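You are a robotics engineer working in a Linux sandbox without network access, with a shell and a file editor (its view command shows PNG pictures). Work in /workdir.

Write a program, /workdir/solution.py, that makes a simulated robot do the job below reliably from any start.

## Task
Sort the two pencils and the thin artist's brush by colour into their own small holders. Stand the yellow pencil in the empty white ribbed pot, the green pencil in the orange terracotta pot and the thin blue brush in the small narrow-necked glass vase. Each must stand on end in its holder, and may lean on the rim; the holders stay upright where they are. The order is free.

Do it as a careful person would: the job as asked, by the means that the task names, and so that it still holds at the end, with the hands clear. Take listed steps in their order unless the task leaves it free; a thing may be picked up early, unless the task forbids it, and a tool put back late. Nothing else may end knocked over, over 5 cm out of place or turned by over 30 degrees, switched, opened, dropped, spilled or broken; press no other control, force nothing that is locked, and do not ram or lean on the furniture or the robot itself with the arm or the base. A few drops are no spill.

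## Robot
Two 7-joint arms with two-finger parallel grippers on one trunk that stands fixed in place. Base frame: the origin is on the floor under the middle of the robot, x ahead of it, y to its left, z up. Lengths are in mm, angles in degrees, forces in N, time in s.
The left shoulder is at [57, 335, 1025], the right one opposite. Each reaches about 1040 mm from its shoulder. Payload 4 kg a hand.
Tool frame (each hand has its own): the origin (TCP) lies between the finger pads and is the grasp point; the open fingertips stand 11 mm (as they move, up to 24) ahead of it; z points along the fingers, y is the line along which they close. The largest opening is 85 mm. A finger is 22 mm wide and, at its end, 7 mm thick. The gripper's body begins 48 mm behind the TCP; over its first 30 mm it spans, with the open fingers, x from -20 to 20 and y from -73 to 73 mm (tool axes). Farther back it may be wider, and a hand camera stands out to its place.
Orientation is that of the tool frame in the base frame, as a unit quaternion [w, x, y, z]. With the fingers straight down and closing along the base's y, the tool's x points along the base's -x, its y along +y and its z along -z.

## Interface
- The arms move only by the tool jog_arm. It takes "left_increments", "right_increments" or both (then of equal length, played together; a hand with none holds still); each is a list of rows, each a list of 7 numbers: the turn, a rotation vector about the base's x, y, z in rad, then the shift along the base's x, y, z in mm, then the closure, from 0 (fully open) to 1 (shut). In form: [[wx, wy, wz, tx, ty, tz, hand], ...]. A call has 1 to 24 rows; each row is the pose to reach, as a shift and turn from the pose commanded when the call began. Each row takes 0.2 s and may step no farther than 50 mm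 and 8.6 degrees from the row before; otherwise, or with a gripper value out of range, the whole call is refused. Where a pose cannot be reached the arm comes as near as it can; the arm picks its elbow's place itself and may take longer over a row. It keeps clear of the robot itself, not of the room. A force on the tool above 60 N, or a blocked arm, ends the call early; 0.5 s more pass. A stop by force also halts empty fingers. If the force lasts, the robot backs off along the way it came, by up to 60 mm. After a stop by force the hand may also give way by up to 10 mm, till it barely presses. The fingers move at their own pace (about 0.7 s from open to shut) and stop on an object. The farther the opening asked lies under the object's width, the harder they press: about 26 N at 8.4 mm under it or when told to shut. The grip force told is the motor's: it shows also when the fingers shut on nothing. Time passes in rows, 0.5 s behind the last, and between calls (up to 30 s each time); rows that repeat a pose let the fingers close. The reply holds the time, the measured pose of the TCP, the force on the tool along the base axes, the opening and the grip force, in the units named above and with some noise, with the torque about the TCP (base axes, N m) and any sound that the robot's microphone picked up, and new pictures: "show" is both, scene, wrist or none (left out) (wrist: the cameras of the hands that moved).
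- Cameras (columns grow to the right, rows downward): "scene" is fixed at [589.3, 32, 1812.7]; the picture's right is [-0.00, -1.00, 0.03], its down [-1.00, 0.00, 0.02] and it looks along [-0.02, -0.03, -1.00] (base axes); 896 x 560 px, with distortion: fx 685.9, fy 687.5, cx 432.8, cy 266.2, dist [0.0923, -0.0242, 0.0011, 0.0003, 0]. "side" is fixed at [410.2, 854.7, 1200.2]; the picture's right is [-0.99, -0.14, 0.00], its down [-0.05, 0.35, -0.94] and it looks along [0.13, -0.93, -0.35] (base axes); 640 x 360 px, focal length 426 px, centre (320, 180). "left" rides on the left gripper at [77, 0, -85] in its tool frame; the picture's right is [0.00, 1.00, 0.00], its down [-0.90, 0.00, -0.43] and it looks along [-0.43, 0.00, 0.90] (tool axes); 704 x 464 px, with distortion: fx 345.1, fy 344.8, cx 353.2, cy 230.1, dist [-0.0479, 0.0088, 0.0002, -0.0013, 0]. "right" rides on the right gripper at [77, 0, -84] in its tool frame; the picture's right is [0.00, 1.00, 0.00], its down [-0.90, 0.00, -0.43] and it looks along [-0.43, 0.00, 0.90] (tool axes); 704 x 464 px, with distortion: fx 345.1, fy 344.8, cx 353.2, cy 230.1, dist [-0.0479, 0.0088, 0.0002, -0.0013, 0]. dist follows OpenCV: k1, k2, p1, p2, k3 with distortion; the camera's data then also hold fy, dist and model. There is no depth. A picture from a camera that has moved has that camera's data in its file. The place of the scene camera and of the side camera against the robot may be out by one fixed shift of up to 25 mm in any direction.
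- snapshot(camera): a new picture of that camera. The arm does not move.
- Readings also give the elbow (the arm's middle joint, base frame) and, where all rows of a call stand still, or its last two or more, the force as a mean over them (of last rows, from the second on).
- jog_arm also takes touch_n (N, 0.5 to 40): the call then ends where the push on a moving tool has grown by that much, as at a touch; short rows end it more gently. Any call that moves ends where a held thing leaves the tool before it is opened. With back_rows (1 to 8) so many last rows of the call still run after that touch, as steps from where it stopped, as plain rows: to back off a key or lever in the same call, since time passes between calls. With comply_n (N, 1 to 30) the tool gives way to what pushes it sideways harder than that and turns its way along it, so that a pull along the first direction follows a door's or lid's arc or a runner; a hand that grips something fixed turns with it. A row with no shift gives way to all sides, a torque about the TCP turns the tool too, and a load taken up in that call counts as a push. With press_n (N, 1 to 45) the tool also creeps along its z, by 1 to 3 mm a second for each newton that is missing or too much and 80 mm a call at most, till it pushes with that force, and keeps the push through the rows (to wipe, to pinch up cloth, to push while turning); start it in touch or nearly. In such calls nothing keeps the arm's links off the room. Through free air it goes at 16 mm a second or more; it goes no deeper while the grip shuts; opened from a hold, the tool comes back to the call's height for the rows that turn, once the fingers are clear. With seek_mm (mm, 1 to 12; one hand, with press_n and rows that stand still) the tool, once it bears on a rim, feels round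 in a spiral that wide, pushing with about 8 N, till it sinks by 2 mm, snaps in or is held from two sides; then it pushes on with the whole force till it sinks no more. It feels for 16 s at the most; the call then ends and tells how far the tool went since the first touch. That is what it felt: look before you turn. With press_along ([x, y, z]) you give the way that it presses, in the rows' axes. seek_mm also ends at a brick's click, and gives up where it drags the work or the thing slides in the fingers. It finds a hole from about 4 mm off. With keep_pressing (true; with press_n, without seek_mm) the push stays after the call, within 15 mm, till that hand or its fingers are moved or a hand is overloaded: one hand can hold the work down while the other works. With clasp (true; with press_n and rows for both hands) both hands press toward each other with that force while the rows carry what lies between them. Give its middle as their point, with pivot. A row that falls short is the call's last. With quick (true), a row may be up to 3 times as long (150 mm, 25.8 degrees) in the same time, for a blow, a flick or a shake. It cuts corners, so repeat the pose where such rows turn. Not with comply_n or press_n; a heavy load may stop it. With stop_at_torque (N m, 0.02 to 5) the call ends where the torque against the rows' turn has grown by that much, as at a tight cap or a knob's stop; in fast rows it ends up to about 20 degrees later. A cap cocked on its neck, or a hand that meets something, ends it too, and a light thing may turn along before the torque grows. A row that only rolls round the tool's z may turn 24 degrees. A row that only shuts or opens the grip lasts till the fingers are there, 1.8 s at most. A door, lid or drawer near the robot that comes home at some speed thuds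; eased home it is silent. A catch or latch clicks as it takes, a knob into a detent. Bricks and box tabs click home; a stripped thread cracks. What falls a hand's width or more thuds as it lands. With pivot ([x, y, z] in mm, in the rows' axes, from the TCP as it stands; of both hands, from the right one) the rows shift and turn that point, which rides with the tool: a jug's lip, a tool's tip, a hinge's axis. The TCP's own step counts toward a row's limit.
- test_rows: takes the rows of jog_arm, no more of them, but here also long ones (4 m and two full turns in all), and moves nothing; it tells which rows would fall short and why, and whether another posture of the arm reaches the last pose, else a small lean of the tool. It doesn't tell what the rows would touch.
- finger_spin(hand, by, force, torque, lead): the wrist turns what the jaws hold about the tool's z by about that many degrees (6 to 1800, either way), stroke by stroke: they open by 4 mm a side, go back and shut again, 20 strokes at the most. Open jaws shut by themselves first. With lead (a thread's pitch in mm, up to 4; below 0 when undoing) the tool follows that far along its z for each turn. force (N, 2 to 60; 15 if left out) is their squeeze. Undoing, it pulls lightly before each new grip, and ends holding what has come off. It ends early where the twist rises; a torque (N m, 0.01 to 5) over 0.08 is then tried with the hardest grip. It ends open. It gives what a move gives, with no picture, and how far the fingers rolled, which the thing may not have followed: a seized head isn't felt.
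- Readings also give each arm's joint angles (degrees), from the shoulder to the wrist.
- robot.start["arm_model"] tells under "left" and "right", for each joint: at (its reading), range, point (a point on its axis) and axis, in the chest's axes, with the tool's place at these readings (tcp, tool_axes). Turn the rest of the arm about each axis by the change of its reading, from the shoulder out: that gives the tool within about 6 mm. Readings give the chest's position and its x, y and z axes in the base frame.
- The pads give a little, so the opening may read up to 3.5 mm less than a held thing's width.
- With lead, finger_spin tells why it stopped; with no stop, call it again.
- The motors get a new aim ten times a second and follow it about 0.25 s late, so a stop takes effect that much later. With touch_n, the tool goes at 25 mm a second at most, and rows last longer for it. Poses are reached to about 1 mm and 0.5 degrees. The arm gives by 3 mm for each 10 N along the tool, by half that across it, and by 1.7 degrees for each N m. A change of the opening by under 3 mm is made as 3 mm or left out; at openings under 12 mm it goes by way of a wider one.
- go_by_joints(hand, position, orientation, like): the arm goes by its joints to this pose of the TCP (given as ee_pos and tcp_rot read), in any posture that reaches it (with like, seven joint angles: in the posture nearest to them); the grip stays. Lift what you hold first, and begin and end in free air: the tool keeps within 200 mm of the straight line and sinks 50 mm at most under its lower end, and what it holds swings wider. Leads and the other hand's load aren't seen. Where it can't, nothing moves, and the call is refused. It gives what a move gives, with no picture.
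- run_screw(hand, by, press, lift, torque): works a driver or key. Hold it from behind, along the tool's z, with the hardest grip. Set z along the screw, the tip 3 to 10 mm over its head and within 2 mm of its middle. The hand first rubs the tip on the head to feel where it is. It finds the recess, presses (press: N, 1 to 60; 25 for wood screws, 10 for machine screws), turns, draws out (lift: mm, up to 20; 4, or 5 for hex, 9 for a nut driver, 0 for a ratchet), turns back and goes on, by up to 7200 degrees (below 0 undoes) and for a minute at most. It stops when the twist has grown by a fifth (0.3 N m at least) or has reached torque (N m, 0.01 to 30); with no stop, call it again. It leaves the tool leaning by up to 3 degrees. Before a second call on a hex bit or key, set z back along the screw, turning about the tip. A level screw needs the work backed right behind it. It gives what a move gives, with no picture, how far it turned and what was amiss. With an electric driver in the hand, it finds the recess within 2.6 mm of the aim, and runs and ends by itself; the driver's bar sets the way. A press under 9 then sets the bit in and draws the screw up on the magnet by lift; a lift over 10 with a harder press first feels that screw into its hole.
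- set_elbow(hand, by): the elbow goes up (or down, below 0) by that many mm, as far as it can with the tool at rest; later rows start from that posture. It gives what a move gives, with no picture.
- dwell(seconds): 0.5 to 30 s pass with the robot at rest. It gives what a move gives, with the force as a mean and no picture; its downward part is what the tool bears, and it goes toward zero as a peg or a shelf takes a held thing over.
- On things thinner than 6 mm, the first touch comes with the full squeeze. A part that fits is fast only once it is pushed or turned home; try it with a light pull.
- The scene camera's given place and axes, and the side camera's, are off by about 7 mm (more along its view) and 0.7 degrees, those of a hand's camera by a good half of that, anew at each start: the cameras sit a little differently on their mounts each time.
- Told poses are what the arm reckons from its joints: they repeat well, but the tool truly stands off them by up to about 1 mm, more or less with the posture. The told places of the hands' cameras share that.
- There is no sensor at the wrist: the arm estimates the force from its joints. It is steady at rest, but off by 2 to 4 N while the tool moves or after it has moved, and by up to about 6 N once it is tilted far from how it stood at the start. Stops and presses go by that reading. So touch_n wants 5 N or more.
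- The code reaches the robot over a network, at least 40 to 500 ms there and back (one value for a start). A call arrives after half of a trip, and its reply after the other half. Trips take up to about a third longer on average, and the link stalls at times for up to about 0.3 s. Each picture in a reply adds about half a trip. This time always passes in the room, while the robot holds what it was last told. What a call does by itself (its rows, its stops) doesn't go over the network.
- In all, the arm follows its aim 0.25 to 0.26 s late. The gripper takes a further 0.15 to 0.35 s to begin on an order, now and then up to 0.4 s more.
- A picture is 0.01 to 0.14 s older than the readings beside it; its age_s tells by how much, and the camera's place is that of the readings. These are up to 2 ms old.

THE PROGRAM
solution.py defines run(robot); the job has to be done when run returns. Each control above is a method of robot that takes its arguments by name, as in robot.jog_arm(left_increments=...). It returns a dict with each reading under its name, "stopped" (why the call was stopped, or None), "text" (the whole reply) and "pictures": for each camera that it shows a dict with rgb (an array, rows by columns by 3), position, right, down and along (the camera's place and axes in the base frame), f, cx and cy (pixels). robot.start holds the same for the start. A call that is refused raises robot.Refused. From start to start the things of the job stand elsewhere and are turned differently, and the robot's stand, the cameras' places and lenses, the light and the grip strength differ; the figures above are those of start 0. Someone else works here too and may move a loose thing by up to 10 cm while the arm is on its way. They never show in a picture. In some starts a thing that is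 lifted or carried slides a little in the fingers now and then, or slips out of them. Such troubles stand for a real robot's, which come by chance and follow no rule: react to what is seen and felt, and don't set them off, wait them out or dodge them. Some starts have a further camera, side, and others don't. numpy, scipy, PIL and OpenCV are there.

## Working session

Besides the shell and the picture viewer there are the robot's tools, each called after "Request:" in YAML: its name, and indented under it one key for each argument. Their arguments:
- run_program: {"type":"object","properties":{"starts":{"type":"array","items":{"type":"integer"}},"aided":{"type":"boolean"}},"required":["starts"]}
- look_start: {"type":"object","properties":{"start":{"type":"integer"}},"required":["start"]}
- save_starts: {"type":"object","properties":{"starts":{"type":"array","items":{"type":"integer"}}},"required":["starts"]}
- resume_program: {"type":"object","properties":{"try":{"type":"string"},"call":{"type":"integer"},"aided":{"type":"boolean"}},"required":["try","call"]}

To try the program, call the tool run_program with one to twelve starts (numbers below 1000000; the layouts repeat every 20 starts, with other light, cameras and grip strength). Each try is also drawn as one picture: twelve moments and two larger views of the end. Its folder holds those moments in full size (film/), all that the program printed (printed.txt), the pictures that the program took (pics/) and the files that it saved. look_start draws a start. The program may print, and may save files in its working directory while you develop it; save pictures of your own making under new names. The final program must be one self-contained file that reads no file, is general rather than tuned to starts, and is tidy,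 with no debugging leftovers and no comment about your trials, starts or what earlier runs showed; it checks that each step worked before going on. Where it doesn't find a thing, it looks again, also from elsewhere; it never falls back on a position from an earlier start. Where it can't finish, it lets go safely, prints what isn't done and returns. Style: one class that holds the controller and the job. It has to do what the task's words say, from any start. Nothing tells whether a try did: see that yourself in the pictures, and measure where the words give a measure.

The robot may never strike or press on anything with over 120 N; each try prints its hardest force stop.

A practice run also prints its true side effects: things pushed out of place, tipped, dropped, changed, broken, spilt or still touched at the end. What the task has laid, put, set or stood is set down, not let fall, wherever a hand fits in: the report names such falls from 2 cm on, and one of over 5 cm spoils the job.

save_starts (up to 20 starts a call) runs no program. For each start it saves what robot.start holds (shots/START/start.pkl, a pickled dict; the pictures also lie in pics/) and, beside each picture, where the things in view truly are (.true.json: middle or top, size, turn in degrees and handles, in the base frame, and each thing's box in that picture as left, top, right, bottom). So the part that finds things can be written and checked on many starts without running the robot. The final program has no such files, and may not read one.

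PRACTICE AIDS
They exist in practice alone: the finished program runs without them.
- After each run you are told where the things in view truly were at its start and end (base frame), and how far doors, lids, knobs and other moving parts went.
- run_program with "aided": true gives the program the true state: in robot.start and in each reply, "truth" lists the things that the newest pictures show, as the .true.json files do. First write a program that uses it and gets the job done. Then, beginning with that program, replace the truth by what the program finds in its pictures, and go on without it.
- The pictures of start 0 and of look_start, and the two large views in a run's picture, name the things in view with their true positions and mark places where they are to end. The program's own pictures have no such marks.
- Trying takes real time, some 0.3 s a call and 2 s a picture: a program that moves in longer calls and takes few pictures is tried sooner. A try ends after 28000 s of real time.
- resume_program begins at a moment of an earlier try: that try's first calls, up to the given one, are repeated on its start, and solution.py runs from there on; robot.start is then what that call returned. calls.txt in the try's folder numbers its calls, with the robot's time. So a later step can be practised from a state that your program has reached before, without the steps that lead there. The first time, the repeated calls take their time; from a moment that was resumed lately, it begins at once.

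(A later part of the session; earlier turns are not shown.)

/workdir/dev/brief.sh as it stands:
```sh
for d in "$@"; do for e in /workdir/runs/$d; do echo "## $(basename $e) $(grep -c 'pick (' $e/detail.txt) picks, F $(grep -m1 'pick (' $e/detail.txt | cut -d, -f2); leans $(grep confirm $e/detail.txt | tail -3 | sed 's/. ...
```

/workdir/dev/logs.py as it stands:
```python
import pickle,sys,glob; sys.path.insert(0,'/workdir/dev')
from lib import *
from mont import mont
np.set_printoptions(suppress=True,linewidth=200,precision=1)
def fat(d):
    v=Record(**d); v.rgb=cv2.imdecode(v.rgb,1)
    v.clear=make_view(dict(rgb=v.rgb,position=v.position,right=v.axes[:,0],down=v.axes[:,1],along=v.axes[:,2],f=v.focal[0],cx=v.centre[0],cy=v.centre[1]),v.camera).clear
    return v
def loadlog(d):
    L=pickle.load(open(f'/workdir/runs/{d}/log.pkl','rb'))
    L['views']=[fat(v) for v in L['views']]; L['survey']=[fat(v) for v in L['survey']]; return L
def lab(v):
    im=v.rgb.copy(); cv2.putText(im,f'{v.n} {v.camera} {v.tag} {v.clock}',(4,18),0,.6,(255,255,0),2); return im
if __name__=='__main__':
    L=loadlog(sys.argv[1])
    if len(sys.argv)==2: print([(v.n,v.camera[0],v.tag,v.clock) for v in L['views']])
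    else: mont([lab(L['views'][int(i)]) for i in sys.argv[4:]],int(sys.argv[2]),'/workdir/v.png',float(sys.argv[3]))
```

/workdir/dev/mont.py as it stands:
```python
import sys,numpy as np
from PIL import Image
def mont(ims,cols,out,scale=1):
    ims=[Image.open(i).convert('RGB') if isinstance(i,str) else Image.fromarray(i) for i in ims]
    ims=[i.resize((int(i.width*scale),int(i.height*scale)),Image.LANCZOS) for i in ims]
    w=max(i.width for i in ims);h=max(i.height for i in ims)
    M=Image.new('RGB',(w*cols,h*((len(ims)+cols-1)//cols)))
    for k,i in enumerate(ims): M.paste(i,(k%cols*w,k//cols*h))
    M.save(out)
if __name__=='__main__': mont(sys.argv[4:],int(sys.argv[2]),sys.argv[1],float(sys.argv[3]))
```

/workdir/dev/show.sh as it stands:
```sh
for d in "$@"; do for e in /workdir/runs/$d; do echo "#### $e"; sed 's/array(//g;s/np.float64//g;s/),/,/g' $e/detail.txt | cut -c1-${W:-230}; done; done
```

Request:
run_program:
  starts: [8,9,10,12,13,14]
  aided: true

```text
start 8: the program ran to its end; ended at 510 s after 215 calls; force stops 0; side effects: none; picture: runs/016_start8/film.png
truly, at the start (base frame, mm): pencil middle [467.0, 185.0, 764.0], turned 42.0 degrees; ribbed pot middle [719.0, 35.0, 807.0], turned 87.0 degrees; pencil middle [458.0, -3.0, 764.0], turned -108.0 degrees; spare pot top [680.0, -100.0, 767.0], turned -90.0 degrees; art brush middle [570.0, -184.0, 765.0], turned 98.0 degrees; bud vase top [519.0, -469.0, 772.0], turned -50.0 degrees; bud vase middle [519.0, -469.0, 835.0], turned -50.0 degrees; rubber stamp middle [625.0, -370.0, 799.0], turned -90.0 degrees; terracotta pot middle [680.0, -100.0, 809.0], turned -90.0 degrees; ink pad middle [715.0, -295.0, 766.0], turned -81.0 degrees
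truly, at the end (base frame, mm): pencil middle [761.0, 50.0, 851.0], turned 18.0 degrees; ribbed pot middle [719.0, 35.0, 807.0], turned 87.0 degrees; pencil middle [685.0, -147.0, 851.0], turned -80.0 degrees; spare pot top [680.0, -100.0, 767.0], turned -90.0 degrees; art brush middle [518.0, -470.0, 885.0], turned 79.0 degrees; bud vase top [519.0, -469.0, 772.0], turned -50.0 degrees; hand vacuum power button middle [666.0, 483.0, 912.0], slid to -0.0 (shut 0.0, open 2.0); bud vase middle [519.0, -469.0, 835.0], turned -50.0 degrees; hand vacuum middle [660.0, 563.0, 836.0], turned -86.0 degrees; small moss ball middle [645.0, 285.0, 850.0], turned -90.0 degrees
truly, parts that move: hand vacuum power button slides from 0 (shut) to 2 (open) mm: -0 at the start, -0 to -0 on the way, -0 at the end; ink pad lid turns from 0 (shut) to 172 (open) degrees: 172 at the start, 172 to 172 on the way, 172 at the end; specimen scale tare button slides from 0 (shut) to 2 (open) mm: -0 at the start, -0 to -0 on the way, -0 at the end; left table drawer slides from 0 (shut) to 290 (open) mm: 0 at the start, 0 to 0 on the way, 0 at the end

start 9: the program ran to its end; ended at 509 s after 222 calls; force stops 0; side effects: none; picture: runs/016_start9/film.png
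truly, at the start (base frame, mm): pencil middle [575.0, 160.0, 764.0], turned 116.0 degrees; ribbed pot middle [965.0, -18.0, 807.0], turned 8.0 degrees; pencil middle [547.0, -18.0, 764.0], turned -180.0 degrees; spare pot top [778.0, 137.0, 767.0], turned -111.0 degrees; art brush middle [541.0, -200.0, 765.0], turned 110.0 degrees; bud vase top [688.0, -15.0, 772.0], turned 74.0 degrees; small moss ball middle [695.0, 335.0, 850.0], turned -90.0 degrees; bud vase middle [688.0, -15.0, 835.0], turned 74.0 degrees; rubber stamp middle [675.0, -320.0, 799.0], turned -90.0 degrees; moss crumb middle [664.0, 253.0, 763.0], turned -22.0 degrees; moss crumb middle [682.0, 203.0, 764.0], turned -59.0 degrees
truly, at the end (base frame, mm): pencil middle [1006.0, -36.0, 850.0], turned -22.0 degrees; ribbed pot middle [965.0, -18.0, 807.0], turned 8.0 degrees; pencil middle [803.0, 96.0, 851.0], turned -52.0 degrees; spare pot top [778.0, 137.0, 767.0], turned -111.0 degrees; art brush middle [688.0, -15.0, 885.0], turned 94.0 degrees; bud vase top [688.0, -15.0, 772.0], turned 74.0 degrees; hand vacuum power button middle [716.0, 533.0, 912.0], slid to -0.0 (shut 0.0, open 2.0)
truly, parts that move: hand vacuum power button slides from 0 (shut) to 2 (open) mm: -0 at the start, -0 to -0 on the way, -0 at the end; specimen scale tare button slides from 0 (shut) to 2 (open) mm: -0 at the start, -0 to -0 on the way, -0 at the end; fossils drawer slides from 0 (shut) to 150 (open) mm: 0 at the start, 0 to 0 on the way, 0 at the end; shells drawer slides from 0 (shut) to 150 (open) mm: 0 at the start, 0 to 0 on the way, 0 at the end; labels drawer slides from 0 (shut) to 150 (open) mm: 0 at the start, 0 to 0 on the way, 0 at the end; desk lamp switch slides from 0 (shut) to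 2 (open) mm: -0 at the start, -0 to -0 on the way, -0 at the end; keys drawer slides from 0 (shut) to 150 (open) mm: 0 at the start, 0 to 0 on the way, 0 at the end; ink pad lid turns from 0 (shut) to 172 (open) degrees: 172 at the start, 172 to 172 on the way, 172 at the end

start 10: the program ran to its end; ended at 507 s after 219 calls; force stops 0; side effects: none; picture: runs/016_start10/film.png
truly, at the start (base frame, mm): pencil middle [470.0, 322.0, 764.0], turned 175.0 degrees; ribbed pot middle [961.0, 36.0, 807.0], turned -3.0 degrees; pencil middle [451.0, 129.0, 764.0], turned -27.0 degrees; spare pot top [730.0, 0.0, 767.0], turned -90.0 degrees; art brush middle [549.0, 13.0, 765.0], turned 24.0 degrees; bud vase top [459.0, -246.0, 772.0], turned 35.0 degrees; bud vase middle [459.0, -246.0, 835.0], turned 35.0 degrees; small moss ball middle [695.0, 385.0, 850.0], turned -90.0 degrees; moss crumb middle [664.0, 303.0, 763.0], turned -22.0 degrees; moss crumb middle [682.0, 253.0, 764.0], turned -59.0 degrees; grey pot middle [695.0, 385.0, 791.0], turned -90.0 degrees; moss crumb middle [690.0, 315.0, 764.0], turned 2.0 degrees; rubber stamp middle [675.0, -270.0, 799.0], turned -90.0 degrees; moss crumb middle [720.0, 294.0, 764.0], turned -75.0 degrees; terracotta pot middle [730.0, 0.0, 809.0], turned -90.0 degrees; moss crumb middle [742.0, 329.0, 764.0], turned 8.0 degrees
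truly, at the end (base frame, mm): pencil middle [959.0, -9.0, 850.0], turned -96.0 degrees; ribbed pot middle [961.0, 36.0, 807.0], turned -3.0 degrees; pencil middle [769.0, -28.0, 852.0], turned -15.0 degrees; spare pot top [730.0, 0.0, 767.0], turned -90.0 degrees; art brush middle [459.0, -245.0, 885.0], turned -37.0 degrees; bud vase top [459.0, -246.0, 772.0], turned 35.0 degrees; hand vacuum power button middle [716.0, 583.0, 912.0], slid to -0.0 (shut 0.0, open 2.0); small moss ball middle [695.0, 385.0, 850.0], turned -90.0 degrees
truly, parts that move: hand vacuum power button slides from 0 (shut) to 2 (open) mm: -0 at the start, -0 to -0 on the way, -0 at the end; specimen scale tare button slides from 0 (shut) to 2 (open) mm: -0 at the start, -0 to -0 on the way, -0 at the end; left table drawer slides from 0 (shut) to 290 (open) mm: 0 at the start, 0 to 0 on the way, 0 at the end; fossils drawer slides from 0 (shut) to 150 (open) mm: 0 at the start, 0 to 0 on the way, 0 at the end; shells drawer slides from 0 (shut) to 150 (open) mm: 0 at the start, 0 to 0 on the way, 0 at the end; labels drawer slides from 0 (shut) to 150 (open) mm: 0 at the start, 0 to 0 on the way, 0 at the end; ink pad lid turns from 0 (shut) to 172 (open) degrees: 172 at the start, 172 to 172 on the way, 172 at the end; keys drawer slides from 0 (shut) to 150 (open) mm: 0 at the start, 0 to 0 on the way, 0 at the end

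start 12: the program ran to its end; ended at 674 s after 272 calls; force stops 0; side effects: none; picture: runs/016_start12/film.png
truly, at the start (base frame, mm): pencil middle [624.0, 207.0, 764.0], turned 86.0 degrees; ribbed pot middle [761.0, 127.0, 807.0], turned 0.0 degrees; pencil middle [504.0, 122.0, 764.0], turned 1.0 degrees; spare pot top [735.0, -25.0, 767.0], turned 7.0 degrees; art brush middle [531.0, 43.0, 765.0], turned 10.0 degrees; bud vase top [532.0, -308.0, 772.0], turned 115.0 degrees; bud vase middle [532.0, -308.0, 835.0], turned 115.0 degrees; small moss ball middle [695.0, 385.0, 850.0], turned -90.0 degrees; moss crumb middle [664.0, 303.0, 763.0], turned -22.0 degrees; moss crumb middle [682.0, 253.0, 764.0], turned -59.0 degrees; moss crumb middle [690.0, 315.0, 764.0], turned 2.0 degrees; grey pot middle [695.0, 385.0, 791.0], turned -90.0 degrees; moss crumb middle [720.0, 294.0, 764.0], turned -75.0 degrees; rubber stamp middle [675.0, -270.0, 799.0], turned -90.0 degrees; moss crumb middle [742.0, 329.0, 764.0], turned 8.0 degrees; hand vacuum power button middle [716.0, 583.0, 912.0], slid to -0.0 (shut 0.0, open 2.0)
truly, at the end (base frame, mm): pencil middle [798.0, 102.0, 850.0], turned -23.0 degrees; ribbed pot middle [761.0, 127.0, 807.0], turned 0.0 degrees; pencil middle [779.0, -42.0, 851.0], turned -20.0 degrees; spare pot top [735.0, -25.0, 767.0], turned 7.0 degrees; art brush middle [532.0, -308.0, 885.0], turned -69.0 degrees; bud vase top [532.0, -308.0, 772.0], turned 115.0 degrees; hand vacuum power button middle [716.0, 583.0, 912.0], slid to -0.0 (shut 0.0, open 2.0); bud vase middle [532.0, -308.0, 835.0], turned 115.0 degrees; small moss ball middle [695.0, 385.0, 850.0], turned -90.0 degrees
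truly, parts that move: hand vacuum power button slides from 0 (shut) to 2 (open) mm: -0 at the start, -0 to -0 on the way, -0 at the end; specimen scale tare button slides from 0 (shut) to 2 (open) mm: -0 at the start, -0 to -0 on the way, -0 at the end; ink pad lid turns from 0 (shut) to 172 (open) degrees: 172 at the start, 172 to 172 on the way, 172 at the end; right table drawer slides from 0 (shut) to 290 (open) mm: 0 at the start, 0 to 0 on the way, 0 at the end; fossils drawer slides from 0 (shut) to 150 (open) mm: 0 at the start, 0 to 0 on the way, 0 at the end

start 13: the program ran to its end; ended at 679 s after 313 calls; force stops 0; side effects: none; picture: runs/016_start13/film.png
truly, at the start (base frame, mm): pencil middle [539.0, 146.0, 764.0], turned -109.0 degrees; ribbed pot middle [819.0, 111.0, 807.0], turned -172.0 degrees; pencil middle [469.0, -33.0, 764.0], turned -177.0 degrees; spare pot top [665.0, 70.0, 767.0], turned -84.0 degrees; art brush middle [563.0, -106.0, 765.0], turned 167.0 degrees; bud vase top [580.0, -342.0, 772.0], turned -175.0 degrees; bud vase middle [580.0, -342.0, 835.0], turned -175.0 degrees; terracotta pot middle [665.0, 70.0, 809.0], turned -84.0 degrees; rubber stamp middle [675.0, -320.0, 799.0], turned -90.0 degrees; small moss ball middle [695.0, 335.0, 850.0], turned -90.0 degrees
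truly, at the end (base frame, mm): pencil middle [862.0, 96.0, 851.0], turned -17.0 degrees; ribbed pot middle [819.0, 111.0, 807.0], turned -172.0 degrees; pencil middle [707.0, 49.0, 851.0], turned -17.0 degrees; spare pot top [665.0, 70.0, 767.0], turned -84.0 degrees; art brush middle [580.0, -342.0, 885.0], turned 136.0 degrees; bud vase top [580.0, -342.0, 772.0], turned -175.0 degrees; hand vacuum power button middle [716.0, 533.0, 912.0], slid to -0.0 (shut 0.0, open 2.0); bud vase middle [580.0, -342.0, 835.0], turned -175.0 degrees
truly, parts that move: hand vacuum power button slides from 0 (shut) to 2 (open) mm: -0 at the start, -0 to -0 on the way, -0 at the end; specimen scale tare button slides from 0 (shut) to 2 (open) mm: -0 at the start, -0 to -0 on the way, -0 at the end; ink pad lid turns from 0 (shut) to 172 (open) degrees: 172 at the start, 172 to 172 on the way, 172 at the end; right table drawer slides from 0 (shut) to 290 (open) mm: 0 at the start, 0 to 0 on the way, 0 at the end; left table drawer slides from 0 (shut) to 290 (open) mm: 0 at the start, 0 to 0 on the way, 0 at the end

start 14: the program ran to its end; ended at 469 s after 193 calls; force stops 0; side effects: none; picture: runs/016_start14/film.png
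truly, at the start (base frame, mm): pencil middle [563.0, 99.0, 764.0], turned 115.0 degrees; ribbed pot middle [790.0, 61.0, 807.0], turned -17.0 degrees; pencil middle [463.0, -5.0, 764.0], turned 62.0 degrees; spare pot top [948.0, -33.0, 767.0], turned -88.0 degrees; art brush middle [608.0, -130.0, 765.0], turned 83.0 degrees; bud vase top [503.0, -208.0, 772.0], turned 68.0 degrees; bud vase middle [503.0, -208.0, 835.0], turned 68.0 degrees; small moss ball middle [745.0, 285.0, 850.0], turned -90.0 degrees
truly, at the end (base frame, mm): pencil middle [832.0, 76.0, 851.0], turned 28.0 degrees; ribbed pot middle [790.0, 61.0, 807.0], turned -17.0 degrees; pencil middle [966.0, -48.0, 832.0], turned -34.0 degrees; spare pot top [948.0, -33.0, 767.0], turned -88.0 degrees; art brush middle [503.0, -210.0, 885.0], turned 103.0 degrees; bud vase top [503.0, -208.0, 772.0], turned 68.0 degrees; hand vacuum power button middle [766.0, 483.0, 912.0], slid to -0.0 (shut 0.0, open 2.0)
truly, parts that move: hand vacuum power button slides from 0 (shut) to 2 (open) mm: -0 at the start, -0 to -0 on the way, -0 at the end; ink pad lid turns from 0 (shut) to 172 (open) degrees: 172 at the start, 172 to 172 on the way, 172 at the end; fossils drawer slides from 0 (shut) to 150 (open) mm: 0 at the start, 0 to 0 on the way, 0 at the end; labels drawer slides from 0 (shut) to 150 (open) mm: 0 at the start, 0 to 0 on the way, 0 at the end; shells drawer slides from 0 (shut) to 150 (open) mm: 0 at the start, 0 to 0 on the way, 0 at the end; specimen scale tare button slides from 0 (shut) to 2 (open) mm: -0 at the start, -0 to -0 on the way, -0 at the end
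```

```bash
cd /workdir && sh dev/brief.sh '016*'
```

```text
## 016_start10 3 picks, F  41.9; leans  490.1 confirm ('green', False) 11 3 
 348.4 pick raised the blue brush has slipped out of the fingers
## 016_start12 3 picks, F  20.2; leans 7 13 0 
 384.4 pick raised the blue brush is not where it was seen
## 016_start13 3 picks, F  30.7; leans 8 12 3 
 121.2 pick raised the yellow pencil is not where it was seen
 288.5 pick raised the green pencil has slipped out of the fingers
 564.0 pick raised the blue brush has slipped out of the fingers
## 016_start14 3 picks, F  44.1; leans 5 38 8 
## 016_start8 3 picks, F  28.2; leans 10 11 2 
## 016_start9 4 picks, F  39.9; leans  488.4 confirm ('green', False) 11 2 
 118.4 pick raised the yellow pencil is not where it was seen
 240.3 pick raised the green pencil has slipped out of the fingers
 351.7 carry raised the blue brush has slipped out of the fingers
```

Request:
run_program:
  starts: [11,15,16,17,18,19]
  aided: true

```text
start 11: the program ran to its end; ended at 494 s after 209 calls; force stops 0; side effects: none; picture: runs/017_start11/film.png
truly, at the start (base frame, mm): pencil middle [547.0, 199.0, 764.0], turned 169.0 degrees; ribbed pot middle [785.0, 151.0, 807.0], turned 81.0 degrees; pencil middle [506.0, 33.0, 764.0], turned 119.0 degrees; spare pot top [723.0, -18.0, 767.0], turned -178.0 degrees; art brush middle [547.0, -118.0, 765.0], turned -7.0 degrees; bud vase top [484.0, -275.0, 772.0], turned 152.0 degrees; bud vase middle [484.0, -275.0, 835.0], turned 152.0 degrees; small moss ball middle [695.0, 335.0, 850.0], turned -90.0 degrees; moss crumb middle [682.0, 203.0, 764.0], turned -59.0 degrees; moss crumb middle [664.0, 253.0, 763.0], turned -22.0 degrees
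truly, at the end (base frame, mm): pencil middle [809.0, 189.0, 851.0], turned 67.0 degrees; ribbed pot middle [785.0, 151.0, 807.0], turned 81.0 degrees; pencil middle [729.0, 5.0, 832.0], turned 88.0 degrees; spare pot top [723.0, -18.0, 767.0], turned -178.0 degrees; art brush middle [484.0, -275.0, 884.0], turned -107.0 degrees; bud vase top [484.0, -275.0, 772.0], turned 152.0 degrees; hand vacuum power button middle [716.0, 533.0, 912.0], slid to -0.0 (shut 0.0, open 2.0); bud vase middle [484.0, -275.0, 835.0], turned 152.0 degrees
truly, parts that move: hand vacuum power button slides from 0 (shut) to 2 (open) mm: -0 at the start, -0 to -0 on the way, -0 at the end; specimen scale tare button slides from 0 (shut) to 2 (open) mm: -0 at the start, -0 to -0 on the way, -0 at the end; ink pad lid turns from 0 (shut) to 172 (open) degrees: 172 at the start, 172 to 172 on the way, 172 at the end; left table drawer slides from 0 (shut) to 290 (open) mm: 0 at the start, 0 to 0 on the way, 0 at the end

start 15: the program ran to its end; ended at 1597 s after 655 calls; force stops 0; side effects: none; picture: runs/017_start15/film.png
truly, at the start (base frame, mm): pencil middle [513.0, 162.0, 764.0], turned 12.0 degrees; ribbed pot middle [845.0, 75.0, 807.0], turned 17.0 degrees; pencil middle [493.0, 20.0, 764.0], turned 152.0 degrees; spare pot top [789.0, -75.0, 767.0], turned 93.0 degrees; art brush middle [655.0, -128.0, 765.0], turned -121.0 degrees; bud vase top [656.0, -394.0, 772.0], turned 79.0 degrees; bud vase middle [656.0, -394.0, 835.0], turned 79.0 degrees
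truly, at the end (base frame, mm): pencil middle [887.0, 91.0, 850.0], turned 26.0 degrees; ribbed pot middle [845.0, 75.0, 807.0], turned 17.0 degrees; pencil middle [806.0, -31.0, 851.0], turned 69.0 degrees; spare pot top [789.0, -75.0, 767.0], turned 93.0 degrees; art brush middle [558.0, -104.0, 765.0], turned -60.0 degrees; bud vase top [656.0, -394.0, 772.0], turned 79.0 degrees; hand vacuum power button middle [766.0, 483.0, 912.0], slid to -0.0 (shut 0.0, open 2.0)
truly, parts that move: hand vacuum power button slides from 0 (shut) to 2 (open) mm: -0 at the start, -0 to -0 on the way, -0 at the end; ink pad lid turns from 0 (shut) to 172 (open) degrees: 172 at the start, 172 to 172 on the way, 172 at the end; specimen scale tare button slides from 0 (shut) to 2 (open) mm: -0 at the start, -0 to -0 on the way, -0 at the end; left table drawer slides from 0 (shut) to 290 (open) mm: 0 at the start, 0 to 0 on the way, 0 at the end; right table drawer slides from 0 (shut) to 290 (open) mm: 0 at the start, 0 to 0 on the way, 0 at the end
Not done: the blue brush does not stand in the glass vase.

start 16: the program ran to its end; ended at 492 s after 203 calls; force stops 0; side effects: none; picture: runs/017_start16/film.png
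truly, at the start (base frame, mm): pencil middle [486.0, 195.0, 764.0], turned 148.0 degrees; ribbed pot middle [818.0, 242.0, 807.0], turned -79.0 degrees; pencil middle [530.0, 100.0, 764.0], turned 0.0 degrees; spare pot top [792.0, 77.0, 767.0], turned -117.0 degrees; art brush middle [450.0, -11.0, 765.0], turned 134.0 degrees; bud vase top [515.0, -207.0, 772.0], turned 123.0 degrees; bud vase middle [515.0, -207.0, 835.0], turned 123.0 degrees; rubber stamp middle [675.0, -270.0, 799.0], turned -90.0 degrees; small moss ball middle [695.0, 385.0, 850.0], turned -90.0 degrees
truly, at the end (base frame, mm): pencil middle [785.0, 272.0, 851.0], turned 137.0 degrees; ribbed pot middle [818.0, 242.0, 807.0], turned -79.0 degrees; pencil middle [836.0, 60.0, 851.0], turned -20.0 degrees; spare pot top [792.0, 77.0, 767.0], turned -117.0 degrees; art brush middle [516.0, -209.0, 885.0], turned 94.0 degrees; bud vase top [515.0, -207.0, 772.0], turned 123.0 degrees; hand vacuum power button middle [716.0, 583.0, 912.0], slid to -0.0 (shut 0.0, open 2.0); small moss ball middle [695.0, 385.0, 850.0], turned -90.0 degrees
truly, parts that move: hand vacuum power button slides from 0 (shut) to 2 (open) mm: -0 at the start, -0 to -0 on the way, -0 at the end; specimen scale tare button slides from 0 (shut) to 2 (open) mm: -0 at the start, -0 to -0 on the way, -0 at the end; ink pad lid turns from 0 (shut) to 172 (open) degrees: 172 at the start, 172 to 172 on the way, 172 at the end; shells drawer slides from 0 (shut) to 150 (open) mm: 0 at the start, 0 to 0 on the way, 0 at the end

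start 17: the program ran to its end; ended at 914 s after 388 calls; force stops 0; side effects: none; picture: runs/017_start17/film.png
truly, at the start (base frame, mm): pencil middle [393.0, 116.0, 764.0], turned -5.0 degrees; ribbed pot middle [709.0, 50.0, 807.0], turned 90.0 degrees; pencil middle [450.0, -3.0, 764.0], turned 155.0 degrees; spare pot top [847.0, -38.0, 767.0], turned -94.0 degrees; art brush middle [492.0, -216.0, 765.0], turned -95.0 degrees; bud vase top [428.0, -145.0, 772.0], turned -84.0 degrees; bud vase middle [428.0, -145.0, 835.0], turned -84.0 degrees; small moss ball middle [645.0, 285.0, 850.0], turned -90.0 degrees; moss crumb middle [614.0, 203.0, 763.0], turned -22.0 degrees; moss crumb middle [632.0, 153.0, 764.0], turned -59.0 degrees; moss crumb middle [640.0, 215.0, 764.0], turned 2.0 degrees; grey pot middle [645.0, 285.0, 791.0], turned -90.0 degrees; moss crumb middle [670.0, 194.0, 764.0], turned -75.0 degrees; moss crumb middle [692.0, 229.0, 764.0], turned 8.0 degrees; rubber stamp middle [625.0, -370.0, 799.0], turned -90.0 degrees; hand vacuum power button middle [666.0, 483.0, 912.0], slid to -0.0 (shut 0.0, open 2.0)
truly, at the end (base frame, mm): pencil middle [750.0, 33.0, 851.0], turned -25.0 degrees; ribbed pot middle [709.0, 50.0, 807.0], turned 90.0 degrees; pencil middle [837.0, -86.0, 851.0], turned -104.0 degrees; spare pot top [847.0, -39.0, 767.0], turned -95.0 degrees; art brush middle [428.0, -145.0, 885.0], turned 54.0 degrees; bud vase top [428.0, -145.0, 772.0], turned -84.0 degrees; hand vacuum power button middle [666.0, 483.0, 912.0], slid to -0.0 (shut 0.0, open 2.0); hand vacuum middle [660.0, 563.0, 836.0], turned -86.0 degrees; small moss ball middle [645.0, 285.0, 850.0], turned -90.0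 degrees
truly, parts that move: hand vacuum power button slides from 0 (shut) to 2 (open) mm: -0 at the start, -0 to -0 on the way, -0 at the end; ink pad lid turns from 0 (shut) to 172 (open) degrees: 172 at the start, 172 to 172 on the way, 172 at the end; specimen scale tare button slides from 0 (shut) to 2 (open) mm: -0 at the start, -0 to -0 on the way, -0 at the end; right table drawer slides from 0 (shut) to 290 (open) mm: 0 at the start, 0 to 0 on the way, 0 at the end; left table drawer slides from 0 (shut) to 290 (open) mm: 0 at the start, 0 to 0 on the way, 0 at the end; fossils drawer slides from 0 (shut) to 150 (open) mm: 0 at the start, 0 to 0 on the way, 0 at the end; labels drawer slides from 0 (shut) to 150 (open) mm: 0 at the start, 0 to 0 on the way, 0 at the end; shells drawer slides from 0 (shut) to 150 (open) mm: 0 at the start, 0 to 0 on the way, 0 at the end

start 18: the program ran to its end; ended at 500 s after 227 calls; force stops 0; side effects: none; picture: runs/017_start18/film.png
truly, at the start (base frame, mm): pencil middle [543.0, 173.0, 764.0], turned -70.0 degrees; ribbed pot middle [1015.0, 29.0, 807.0], turned 79.0 degrees; pencil middle [464.0, 96.0, 764.0], turned -104.0 degrees; spare pot top [685.0, -194.0, 767.0], turned 83.0 degrees; art brush middle [580.0, -80.0, 765.0], turned 0.0 degrees; bud vase top [548.0, -210.0, 772.0], turned -157.0 degrees; bud vase middle [548.0, -210.0, 835.0], turned -157.0 degrees; terracotta pot middle [685.0, -194.0, 809.0], turned 83.0 degrees
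truly, at the end (base frame, mm): pencil middle [997.0, -13.0, 851.0], turned -113.0 degrees; ribbed pot middle [1015.0, 29.0, 807.0], turned 79.0 degrees; pencil middle [691.0, -240.0, 851.0], turned -83.0 degrees; spare pot top [685.0, -194.0, 767.0], turned 83.0 degrees; art brush middle [548.0, -210.0, 885.0], turned -74.0 degrees; bud vase top [548.0, -210.0, 772.0], turned -157.0 degrees; hand vacuum power button middle [766.0, 533.0, 912.0], slid to -0.0 (shut 0.0, open 2.0)
truly, parts that move: hand vacuum power button slides from 0 (shut) to 2 (open) mm: -0 at the start, -0 to -0 on the way, -0 at the end; ink pad lid turns from 0 (shut) to 172 (open) degrees: 172 at the start, 172 to 172 on the way, 172 at the end; fossils drawer slides from 0 (shut) to 150 (open) mm: 0 at the start, 0 to 0 on the way, 0 at the end; labels drawer slides from 0 (shut) to 150 (open) mm: 0 at the start, 0 to 0 on the way, 0 at the end; shells drawer slides from 0 (shut) to 150 (open) mm: 0 at the start, 0 to 0 on the way, 0 at the end; keys drawer slides from 0 (shut) to 150 (open) mm: 0 at the start, 0 to 0 on the way, 0 at the end; desk lamp switch slides from 0 (shut) to 2 (open) mm: -0 at the start, -0 to -0 on the way, -0 at the end; specimen scale tare button slides from 0 (shut) to 2 (open) mm: -0 at the start, -0 to -0 on the way, -0 at the end

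start 19: the program ran to its end; ended at 498 s after 235 calls; force stops 0; side effects: none; picture: runs/017_start19/film.png
truly, at the start (base frame, mm): pencil middle [565.0, 210.0, 764.0], turned 66.0 degrees; ribbed pot middle [966.0, -36.0, 807.0], turned 174.0 degrees; pencil middle [438.0, 7.0, 764.0], turned 134.0 degrees; spare pot top [658.0, -2.0, 767.0], turned 71.0 degrees; art brush middle [530.0, -130.0, 765.0], turned 0.0 degrees; bud vase top [499.0, -218.0, 772.0], turned 106.0 degrees; bud vase middle [499.0, -218.0, 835.0], turned 106.0 degrees; small moss ball middle [695.0, 285.0, 850.0], turned -90.0 degrees; moss crumb middle [664.0, 203.0, 763.0], turned -22.0 degrees; terracotta pot middle [658.0, -2.0, 809.0], turned 71.0 degrees; moss crumb middle [682.0, 153.0, 764.0], turned -59.0 degrees; grey pot middle [695.0, 285.0, 791.0], turned -90.0 degrees; moss crumb middle [690.0, 215.0, 764.0], turned 2.0 degrees; moss crumb middle [720.0, 194.0, 764.0], turned -75.0 degrees; moss crumb middle [742.0, 229.0, 764.0], turned 8.0 degrees
truly, at the end (base frame, mm): pencil middle [946.0, -77.0, 851.0], turned 67.0 degrees; ribbed pot middle [966.0, -36.0, 807.0], turned 174.0 degrees; pencil middle [697.0, 24.0, 851.0], turned 41.0 degrees; spare pot top [658.0, -2.0, 767.0], turned 71.0 degrees; art brush middle [499.0, -216.0, 885.0], turned -58.0 degrees; bud vase top [499.0, -218.0, 772.0], turned 106.0 degrees; hand vacuum power button middle [716.0, 483.0, 912.0], slid to -0.0 (shut 0.0, open 2.0)
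truly, parts that move: hand vacuum power button slides from 0 (shut) to 2 (open) mm: -0 at the start, -0 to -0 on the way, -0 at the end; left table drawer slides from 0 (shut) to 290 (open) mm: 0 at the start, 0 to 0 on the way, 0 at the end; ink pad lid turns from 0 (shut) to 172 (open) degrees: 172 at the start, 172 to 172 on the way, 172 at the end; fossils drawer slides from 0 (shut) to 150 (open) mm: 0 at the start, 0 to 0 on the way, 0 at the end; labels drawer slides from 0 (shut) to 150 (open) mm: 0 at the start, 0 to 0 on the way, 0 at the end; shells drawer slides from 0 (shut) to 150 (open) mm: 0 at the start, 0 to 0 on the way, 0 at the end; desk lamp switch slides from 0 (shut) to 2 (open) mm: -0 at the start, -0 to -0 on the way, -0 at the end; keys drawer slides from 0 (shut) to 150 (open) mm: 0 at the start, 0 to 0 on the way, 0 at the end
```

```bash
cd /workdir && sh dev/brief.sh '017*' | cut -c1-130 | awk '{k=$0; sub(/^ *[0-9.]+ /,"",k); c[k]++; if(c[k]<=3) print}'; W=150 sh dev/show.sh '017_start15' | sed -n '30,75p'
```

```text
## 017_start11 3 picks, F  21.9; leans 9 36 7 
 130.7 pick raised the yellow pencil is not where it was seen
## 017_start15 6 picks, F  36.0; leans 16  1573.6 confirm ('blue', False)  1596.4 confirm ('blue', False) 
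 242.7 pick raised the fingers missed the green pencil
 299.9 pick raised the fingers missed the green pencil
 350.4 pick raised the green pencil is not where it was seen
 583.7 check_rim raised the glass vase is not where it was seen
 601.6 check_rim raised the glass vase is not where it was seen
 1101.6 check_rim raised the glass vase is not where it was seen
Not done: the blue brush does not stand in the glass vase.
## 017_start16 3 picks, F  24.8; leans  472.7 confirm ('green', False) 12 3 
## 017_start17 4 picks, F  42.0; leans  884.9 confirm ('green', False) 13 10 
 134.4 pick raised the yellow pencil has slipped out of the fingers
 312.7 pick raised the green pencil has slipped out of the fingers
 625.5 fetch raised the fingers missed the blue brush
## 017_start18 3 picks, F  28.7; leans 7 14 1 
 122.6 pick raised the yellow pencil is not where it was seen
## 017_start19 3 picks, F  33.2; leans 11 11 3 
 126.6 pick raised the yellow pencil has slipped out of the fingers
 414.2 pick raised the blue brush has slipped out of the fingers
 259.1 confirm ('yellow', ([888.3,  91.7, 850.9], 11))
 259.1 confirm ('green', False)
 259.1 confirm ('blue', False)
 281.9 close_views ([ 657.1, -394.2,  909. ], [35, 36])
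 281.9 confirm ('blue', False)
 281.9 locate_stick ('green', '[493.3  19.1 763.8] 153.9 up -0')
 281.9 plan_pick [('r', 0, 20, 1.0, ('r', 0, 10, 1.4, ('l', 0, 20, 1.6, ('l', 0, 10, 1.8)]
 297.5 lower (0.3, [1.7, -1.0, 1.1])
 299.9 pick raised the fingers missed the green pencil
Trying again: the fingers missed the green pencil.
 316.6 confirm ('yellow', ([888.4,  91.8, 851.5], 9))
 316.6 confirm ('green', False)
 316.6 confirm ('blue', False)
 339.0 close_views ([ 657.1, -394.2,  909. ], [43, 44])
 339.0 confirm ('blue', False)
 339.0 locate_stick ('green', '[492.7  17.9 763.8] 155.4 up -0')
 339.0 plan_pick [('r', 0, 20, 1.0, ('r', 0, 10, 1.4, ('l', 0, 20, 1.6, ('l', 0, 10, 1.8)]
 350.4 pick raised the green pencil is not where it was seen
Trying again: the green pencil is not where it was seen.
 366.8 confirm ('yellow', ([888.4,  91.8, 851.5], 9))
 366.8 confirm ('green', False)
 366.8 confirm ('blue', False)
 389.3 close_views ([ 657.1, -394.2,  909. ], [50, 51])
 389.3 confirm ('blue', False)
 407.9 close_views ([540., 230., 820.], [52, 53])
 427.1 close_views ([ 540., -230.,  820.], [54, 55])
 427.1 locate_stick ('blue', '[ 657.4 -125.3  765.6] -121.1 up 1')
 427.1 plan_fetch (8, [('r', [ 646.6, -143.2,  784.2], [-0., -0., -1.], 0.4, ('r', [ 646.6, -143.2,  784.2], [-0., -0., -1.], 0.5)])
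 460.3 plan_pick [('r', 0, 20, 2.6, ('r', 0, 10, 2.8, ('r', 0, 30, 3.2, ('r', 0, 0, 4.7)]
 460.3 plan_lay (115, [([ 566.4, -118.8,  784. ], 1.2, ([ 566.4, -118.8,  784. ], 1.2)])
 471.5 lower (1.1, [-0.2, -1.1, 0.1])
 479.9 fetch ok
 493.1 confirm ('yellow', ([889.5,  88.8, 851.1], 10))
 493.1 confirm ('green', False)
 493.1 confirm ('blue', False)
 515.6 close_views ([ 657.1, -394.2,  909. ], [59, 60])
 515.6 confirm ('blue', False)
 535.2 close_views ([ 566.4, -118.8,  820. ], [61, 62])
 535.2 locate_stick ('blue', '[ 558.1 -102.2  764.6] -60.5 up 0')
 535.2 plan_pick [('r', 0, 20, 2.5, ('r', 0, 10, 2.8, ('r', 0, 30, 3.1, ('r', 0, 0, 4.7)]
 555.4 lower (-0.2, [0.8, -1.2, 0.0])
 562.5 pick ('right', 35.7, 'w=8.0 tip [-147.2   76.7] ang 70.0 mid [555.5 -98.9 865.1]')
 570.1 carry ('w=8.0 tip [-147.2   76.7] ang 70.0 mid [ 659.1 -392.4 1047.3]', [0.1, -0.93, -0.34])
Lining up again: there is no view of the glass vase.
 574.4 carry ('w=8.0 tip [-147.2   76.7] ang 70.0 mid [ 721.3 -368.6 1050.9]', [0.29, -0.89, -0.34])
Lining up again: there is no view of the glass vase.
```

```bash
cd /workdir && W=170 sh dev/show.sh '017_start15' | sed -n '1,30p;76,125p' | grep -v confirm; python3 dev/logs.py 017_start15 | tr -d "'" | cut -c1-3300
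```

```text
#### /workdir/runs/017_start15
survey 73.5 cpu 31 15 {'white ribbed pot': [847.3,  74.9, 852. ], 'terracotta pot': [791.7, -75.4, 857. ], 'glass vase': [ 657.1, -394.2,  909. ])}
 127.4 close_views ([ 657.1, -394.2,  909. ], [16, 17])
 127.4 locate_stick ('yellow', '[514.5 162.  763.8] 12.3 up 0')
 127.4 plan_pick [('l', 0, 20, 0.8, ('l', 0, 10, 1.0, ('l', 0, 0, 3.2, ('l', 0, 30, 4.5)]
 144.8 lower (0.1, [1.1, 0.6, -0.3])
 151.8 pick ('left', 36.0, 'w=7.6 tip [-125.3   69.6] ang 70.0 mid [515.7 160.6 864.1]')
 157.5 carry ('w=7.6 tip [-125.3   69.6] ang 70.0 mid [885.8  90.7 966.5]', [0.8, 0.35, -0.49])
 161.5 check_rim [847.1  73.2 852. ]
 161.5 measure_hold (True, 'w=7.6 tip [-126.8   71.2] ang 71.0 mid [887.3  92.  965.2]', [[886, 91, 969]], 21)
 163.7 check_rim [847.1  73.4 852. ]
 163.7 measure_hold (True, 'w=7.6 tip [-126.8   71.2] ang 70.7 mid [885.5  90.3 953.9]', [[884, 89, 958]], 22)
 167.8 lower (0.0, [-0.7, -0.2, 2.4])
 167.8 check_rim [847.2  73.6 852. ]
 175.3 lower (-4.1, [0.1, -0.8, 2.5])
 224.4 close_views ([ 657.1, -394.2,  909. ], [27, 28])
 224.4 locate_stick ('green', '[493.8  20.2 763.8] 152.6 up -0')
 224.4 plan_pick [('r', 0, 20, 1.0, ('r', 0, 10, 1.4, ('l', 0, 20, 1.8, ('l', 0, 10, 1.8)]
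 240.2 lower (0.1, [1.0, -0.6, 1.0])
 242.7 pick raised the fingers missed the green pencil
Trying again: the fingers missed the green pencil.
 579.2 carry ('w=8.0 tip [-147.2   76.7] ang 70.0 mid [ 721.5 -368.1 1051. ]', [0.63, -0.7, -0.34])
 583.7 check_rim raised the glass vase is not where it was seen
Lining up again: the glass vase is not where it was seen.
 592.3 carry ('w=8.0 tip [-147.2   76.7] ang 70.0 mid [ 657.1 -393.4 1050.6]', [0.29, -0.89, -0.34])
Lining up again: there is no view of the glass vase.
 597.0 carry ('w=8.0 tip [-147.2   76.7] ang 70.0 mid [ 721.3 -368.2 1051.2]', [0.63, -0.7, -0.34])
 601.6 check_rim raised the glass vase is not where it was seen
Lining up again: the glass vase is not where it was seen.
Trying again: nothing could be stood in the glass vase.
 606.6 plan_pick [('r', 0, 20, 2.5, ('r', 0, 10, 2.8, ('r', 0, 30, 3.1, ('r', 0, 0, 4.7)]
 606.6 plan_lay (124, [([ 582.1, -145.5,  786.3], 1.7, ([ 582.1, -145.5,  786.3], 1.7)])
 622.4 lower (0.3, [0.8, -0.5, 1.3])
 665.6 close_views ([ 657.5, -395. ,  909. ], [81, 82])
 682.6 close_views ([ 582.1, -145.5,  820. ], [83, 84])
 682.6 locate_stick ('blue', '[557.6 -99.  766.5] -60.5 up 1')
 682.6 plan_fetch (24, [('r', [ 568. , -117.3,  784.1], [ 0., -0., -1.], 0.5, ('r', [ 568. , -117.3,  784.1], [ 0., -0., -1.], 0.5)])
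 705.1 plan_pick [('r', 0, 20, 2.6, ('r', 0, 10, 2.9, ('r', 0, 30, 3.2, ('r', 0, 0, 4.8)]
 705.1 plan_lay (118, [([ 578.1, -139. ,  784. ], 1.1, ([ 578.1, -139. ,  784. ], 1.1)])
 713.8 lower (0.5, [0.7, -0.4, 0.5])
 722.2 fetch ok
 750.7 close_views ([ 657.5, -395. ,  909. ], [88, 89])
 750.7 locate_stick ('green', '[582.1  46.8 763.8] 155.1 up -0')
 750.7 plan_pick [('r', 0, 20, 0.8, ('r', 0, 10, 1.2, ('l', 0, 20, 1.5, ('l', 0, 10, 1.8)]
 766.1 lower (0.5, [1.1, 0.3, 1.8])
 773.1 pick ('right', 34.7, 'w=6.7 tip [-125.3   69.6] ang 70.0 mid [586.5  45.  863.7]')
 779.7 carry ('w=6.3 tip [-125.3   69.6] ang 70.0 mid [804.6 -33.7 972.8]', [0.27, 0.82, -0.51])
 789.1 check_rim [791.4 -74.9 857. ]
 789.1 measure_hold (True, 'w=6.3 tip [-122.3   69.1] ang 70.3 mid [805.1 -32.1 975.6]', [[804, -32, 978]], 93)
 791.1 check_rim [791.4 -74.9 857. ]
 791.1 measure_hold (True, 'w=6.3 tip [-122.4   68.9] ang 70.4 mid [805.5 -34.5 958.5]', [[805, -35, 961]], 94)
 795.2 lower (0.0, [1.0, -1.4, -1.8])
 795.2 check_rim [791.3 -74.9 857. ]
 802.9 lower (-2.1, [0.1, -0.4, -0.8])
 847.2 close_views ([ 657.5, -395. ,  909. ], [99, 100])
 863.9 close_views ([ 578.1, -139. ,  820. ], [101, 102])
 863.9 locate_stick ('blue', '[ 557.6 -101.1  766.4] -59.4 up 1')
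 863.9 plan_fetch (24, [('r', [ 568.3, -119.2,  784.2], [ 0., -0., -1.], 0.5, ('r', [ 568.3, -119.2,  784.2], [ 0., -0., -1.], 0.5)])
 886.2 plan_pick [('r', 0, 20, 2.5, ('r', 0, 10, 2.8, ('r', 0, 30, 3.2, ('r', 0, 0, 4.7)]
[(0, l, survey, 6.1), (1, l, survey, 15.8), (2, l, survey, 18.1), (3, l, survey, 25.1), (4, l, survey, 27.4), (5, l, survey, 36.2), (6, r, survey, 43.0), (7, r, survey, 52.8), (8, r, survey, 55.1), (9, r, survey, 62.5), (10, r, survey, 64.7), (11, r, survey, 73.5), (12, s, survey, 73.5), (13, l, overview, 73.5), (14, r, overview, 73.5), (15, s, overview, 73.5), (16, l, close_views, 114.2), (17, r, close_views, 124.2), (18, l, pick, 137.2), (19, l, look_between_fingers, 140.3), (20, l, look_between_fingers, 147.4), (21, r, aim, 161.5), (22, r, aim, 163.7), (23, r, insert, 167.8), (24, l, overview, 201.7), (25, r, overview, 201.7), (26, s, overview, 201.7), (27, l, close_views, 211.2), (28, r, close_views, 221.2), (29, r, pick, 232.8), (30, r, look_between_fingers, 235.9), (31, r, look_between_fingers, 242.7), (32, l, overview, 259.1), (33, r, overview, 259.1), (34, s, overview, 259.1), (35, l, close_views, 268.6), (36, r, close_views, 278.4), (37, r, pick, 290.2), (38, r, look_between_fingers, 293.2), (39, r, look_between_fingers, 299.9), (40, l, overview, 316.6), (41, r, overview, 316.6), (42, s, overview, 316.6), (43, l, close_views, 326.1), (44, r, close_views, 335.8), (45, r, pick, 347.2), (46, r, look_between_fingers, 350.4), (47, l, overview, 366.8), (48, r, overview, 366.8), (49, s, overview, 366.8), (50, l, close_views, 376.2), (51, r, close_views, 386.1), (52, l, close_views, 392.2), (53, r, close_views, 401.4), (54, l, close_views, 414.6), (55, r, close_views, 423.7), (56, l, overview, 493.1), (57, r, overview, 493.1), (58, s, overview, 493.1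), (59, l, close_views, 502.5), (60, r, close_views, 512.4), (61, l, close_views, 521.5), (62, r, close_views, 531.2), (63, r, pick, 547.9), (64, r, look_between_fingers, 551.1), (65, r, look_between_fingers, 558.1), (66, l, stand, 571.2), (67, s, stand, 571.2), (68, l, stand, 575.5), (69, s, stand, 575.5), (70, l, aim, 583.7), (71, l, stand, 588.7), (72, s, stand, 588.7), (73, l, stand, 593.4), (74, s, stand, 593.4), (75, l, aim, 601.6), (76, l, stand, 606.6), (77, s, stand, 606.6), (78, l, overview, 643.4), (79, r, overview, 643.4), (80, s, overview, 643.4), (81, l, close_views, 652.7), (82, r, close_views, 662.4), (83, l, close_views, 670.2), (84, r, close_views, 678.7), (85, l, overview, 728.1), (86, r, overview, 728.1), (87, s, overview, 728.1), (88, l, close_views, 737.6), (89, r, close_views, 747.6), (90, r, pick, 758.5), (91, r, look_between_fingers, 761.6), (92, r, look_between_fingers, 768.8), (93, l, aim, 789.1), (94, l, aim, 791.1), (95, l, insert, 795.2), (96, l, overview, 824.7), (97, r, overview, 824.7), (98, s, overview, 824.7), (99, l, close_views, 834.1), (100, r, close_views, 844.1), (101, l, close_views, 851.7), (102, r, close_views, 859.9), (103, l, overview, 909.7), (104, r, overview, 909.7), (105, s, overview, 909.7), (106, l, close_views, 918.9), (107, r, close_views, 928.9), (108, l, close_views, 938.0), (109, r, close_views, 947.8), (110, l, overview, 1009.8), (111, r, overview, 1009.8), (112, s, overview, 1009.8), (113, l, close_views, 1018.9), (114, r, close_views, 1028.8), (115, l, close_views, 1037.8), (116, r, close_views, 1047.6), (117, r, pick, 1064.8), (118, r, look_between_fingers, 1068.0), (119, r, look_between_fingers, 1074.8), (120, l, stand, 1088.8), (121,
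```

```bash
cd /workdir && python3 dev/logs.py 017_start15 3 0.8 30 31 39 47 48 49 53 70 72
```

```text
(no output)
```

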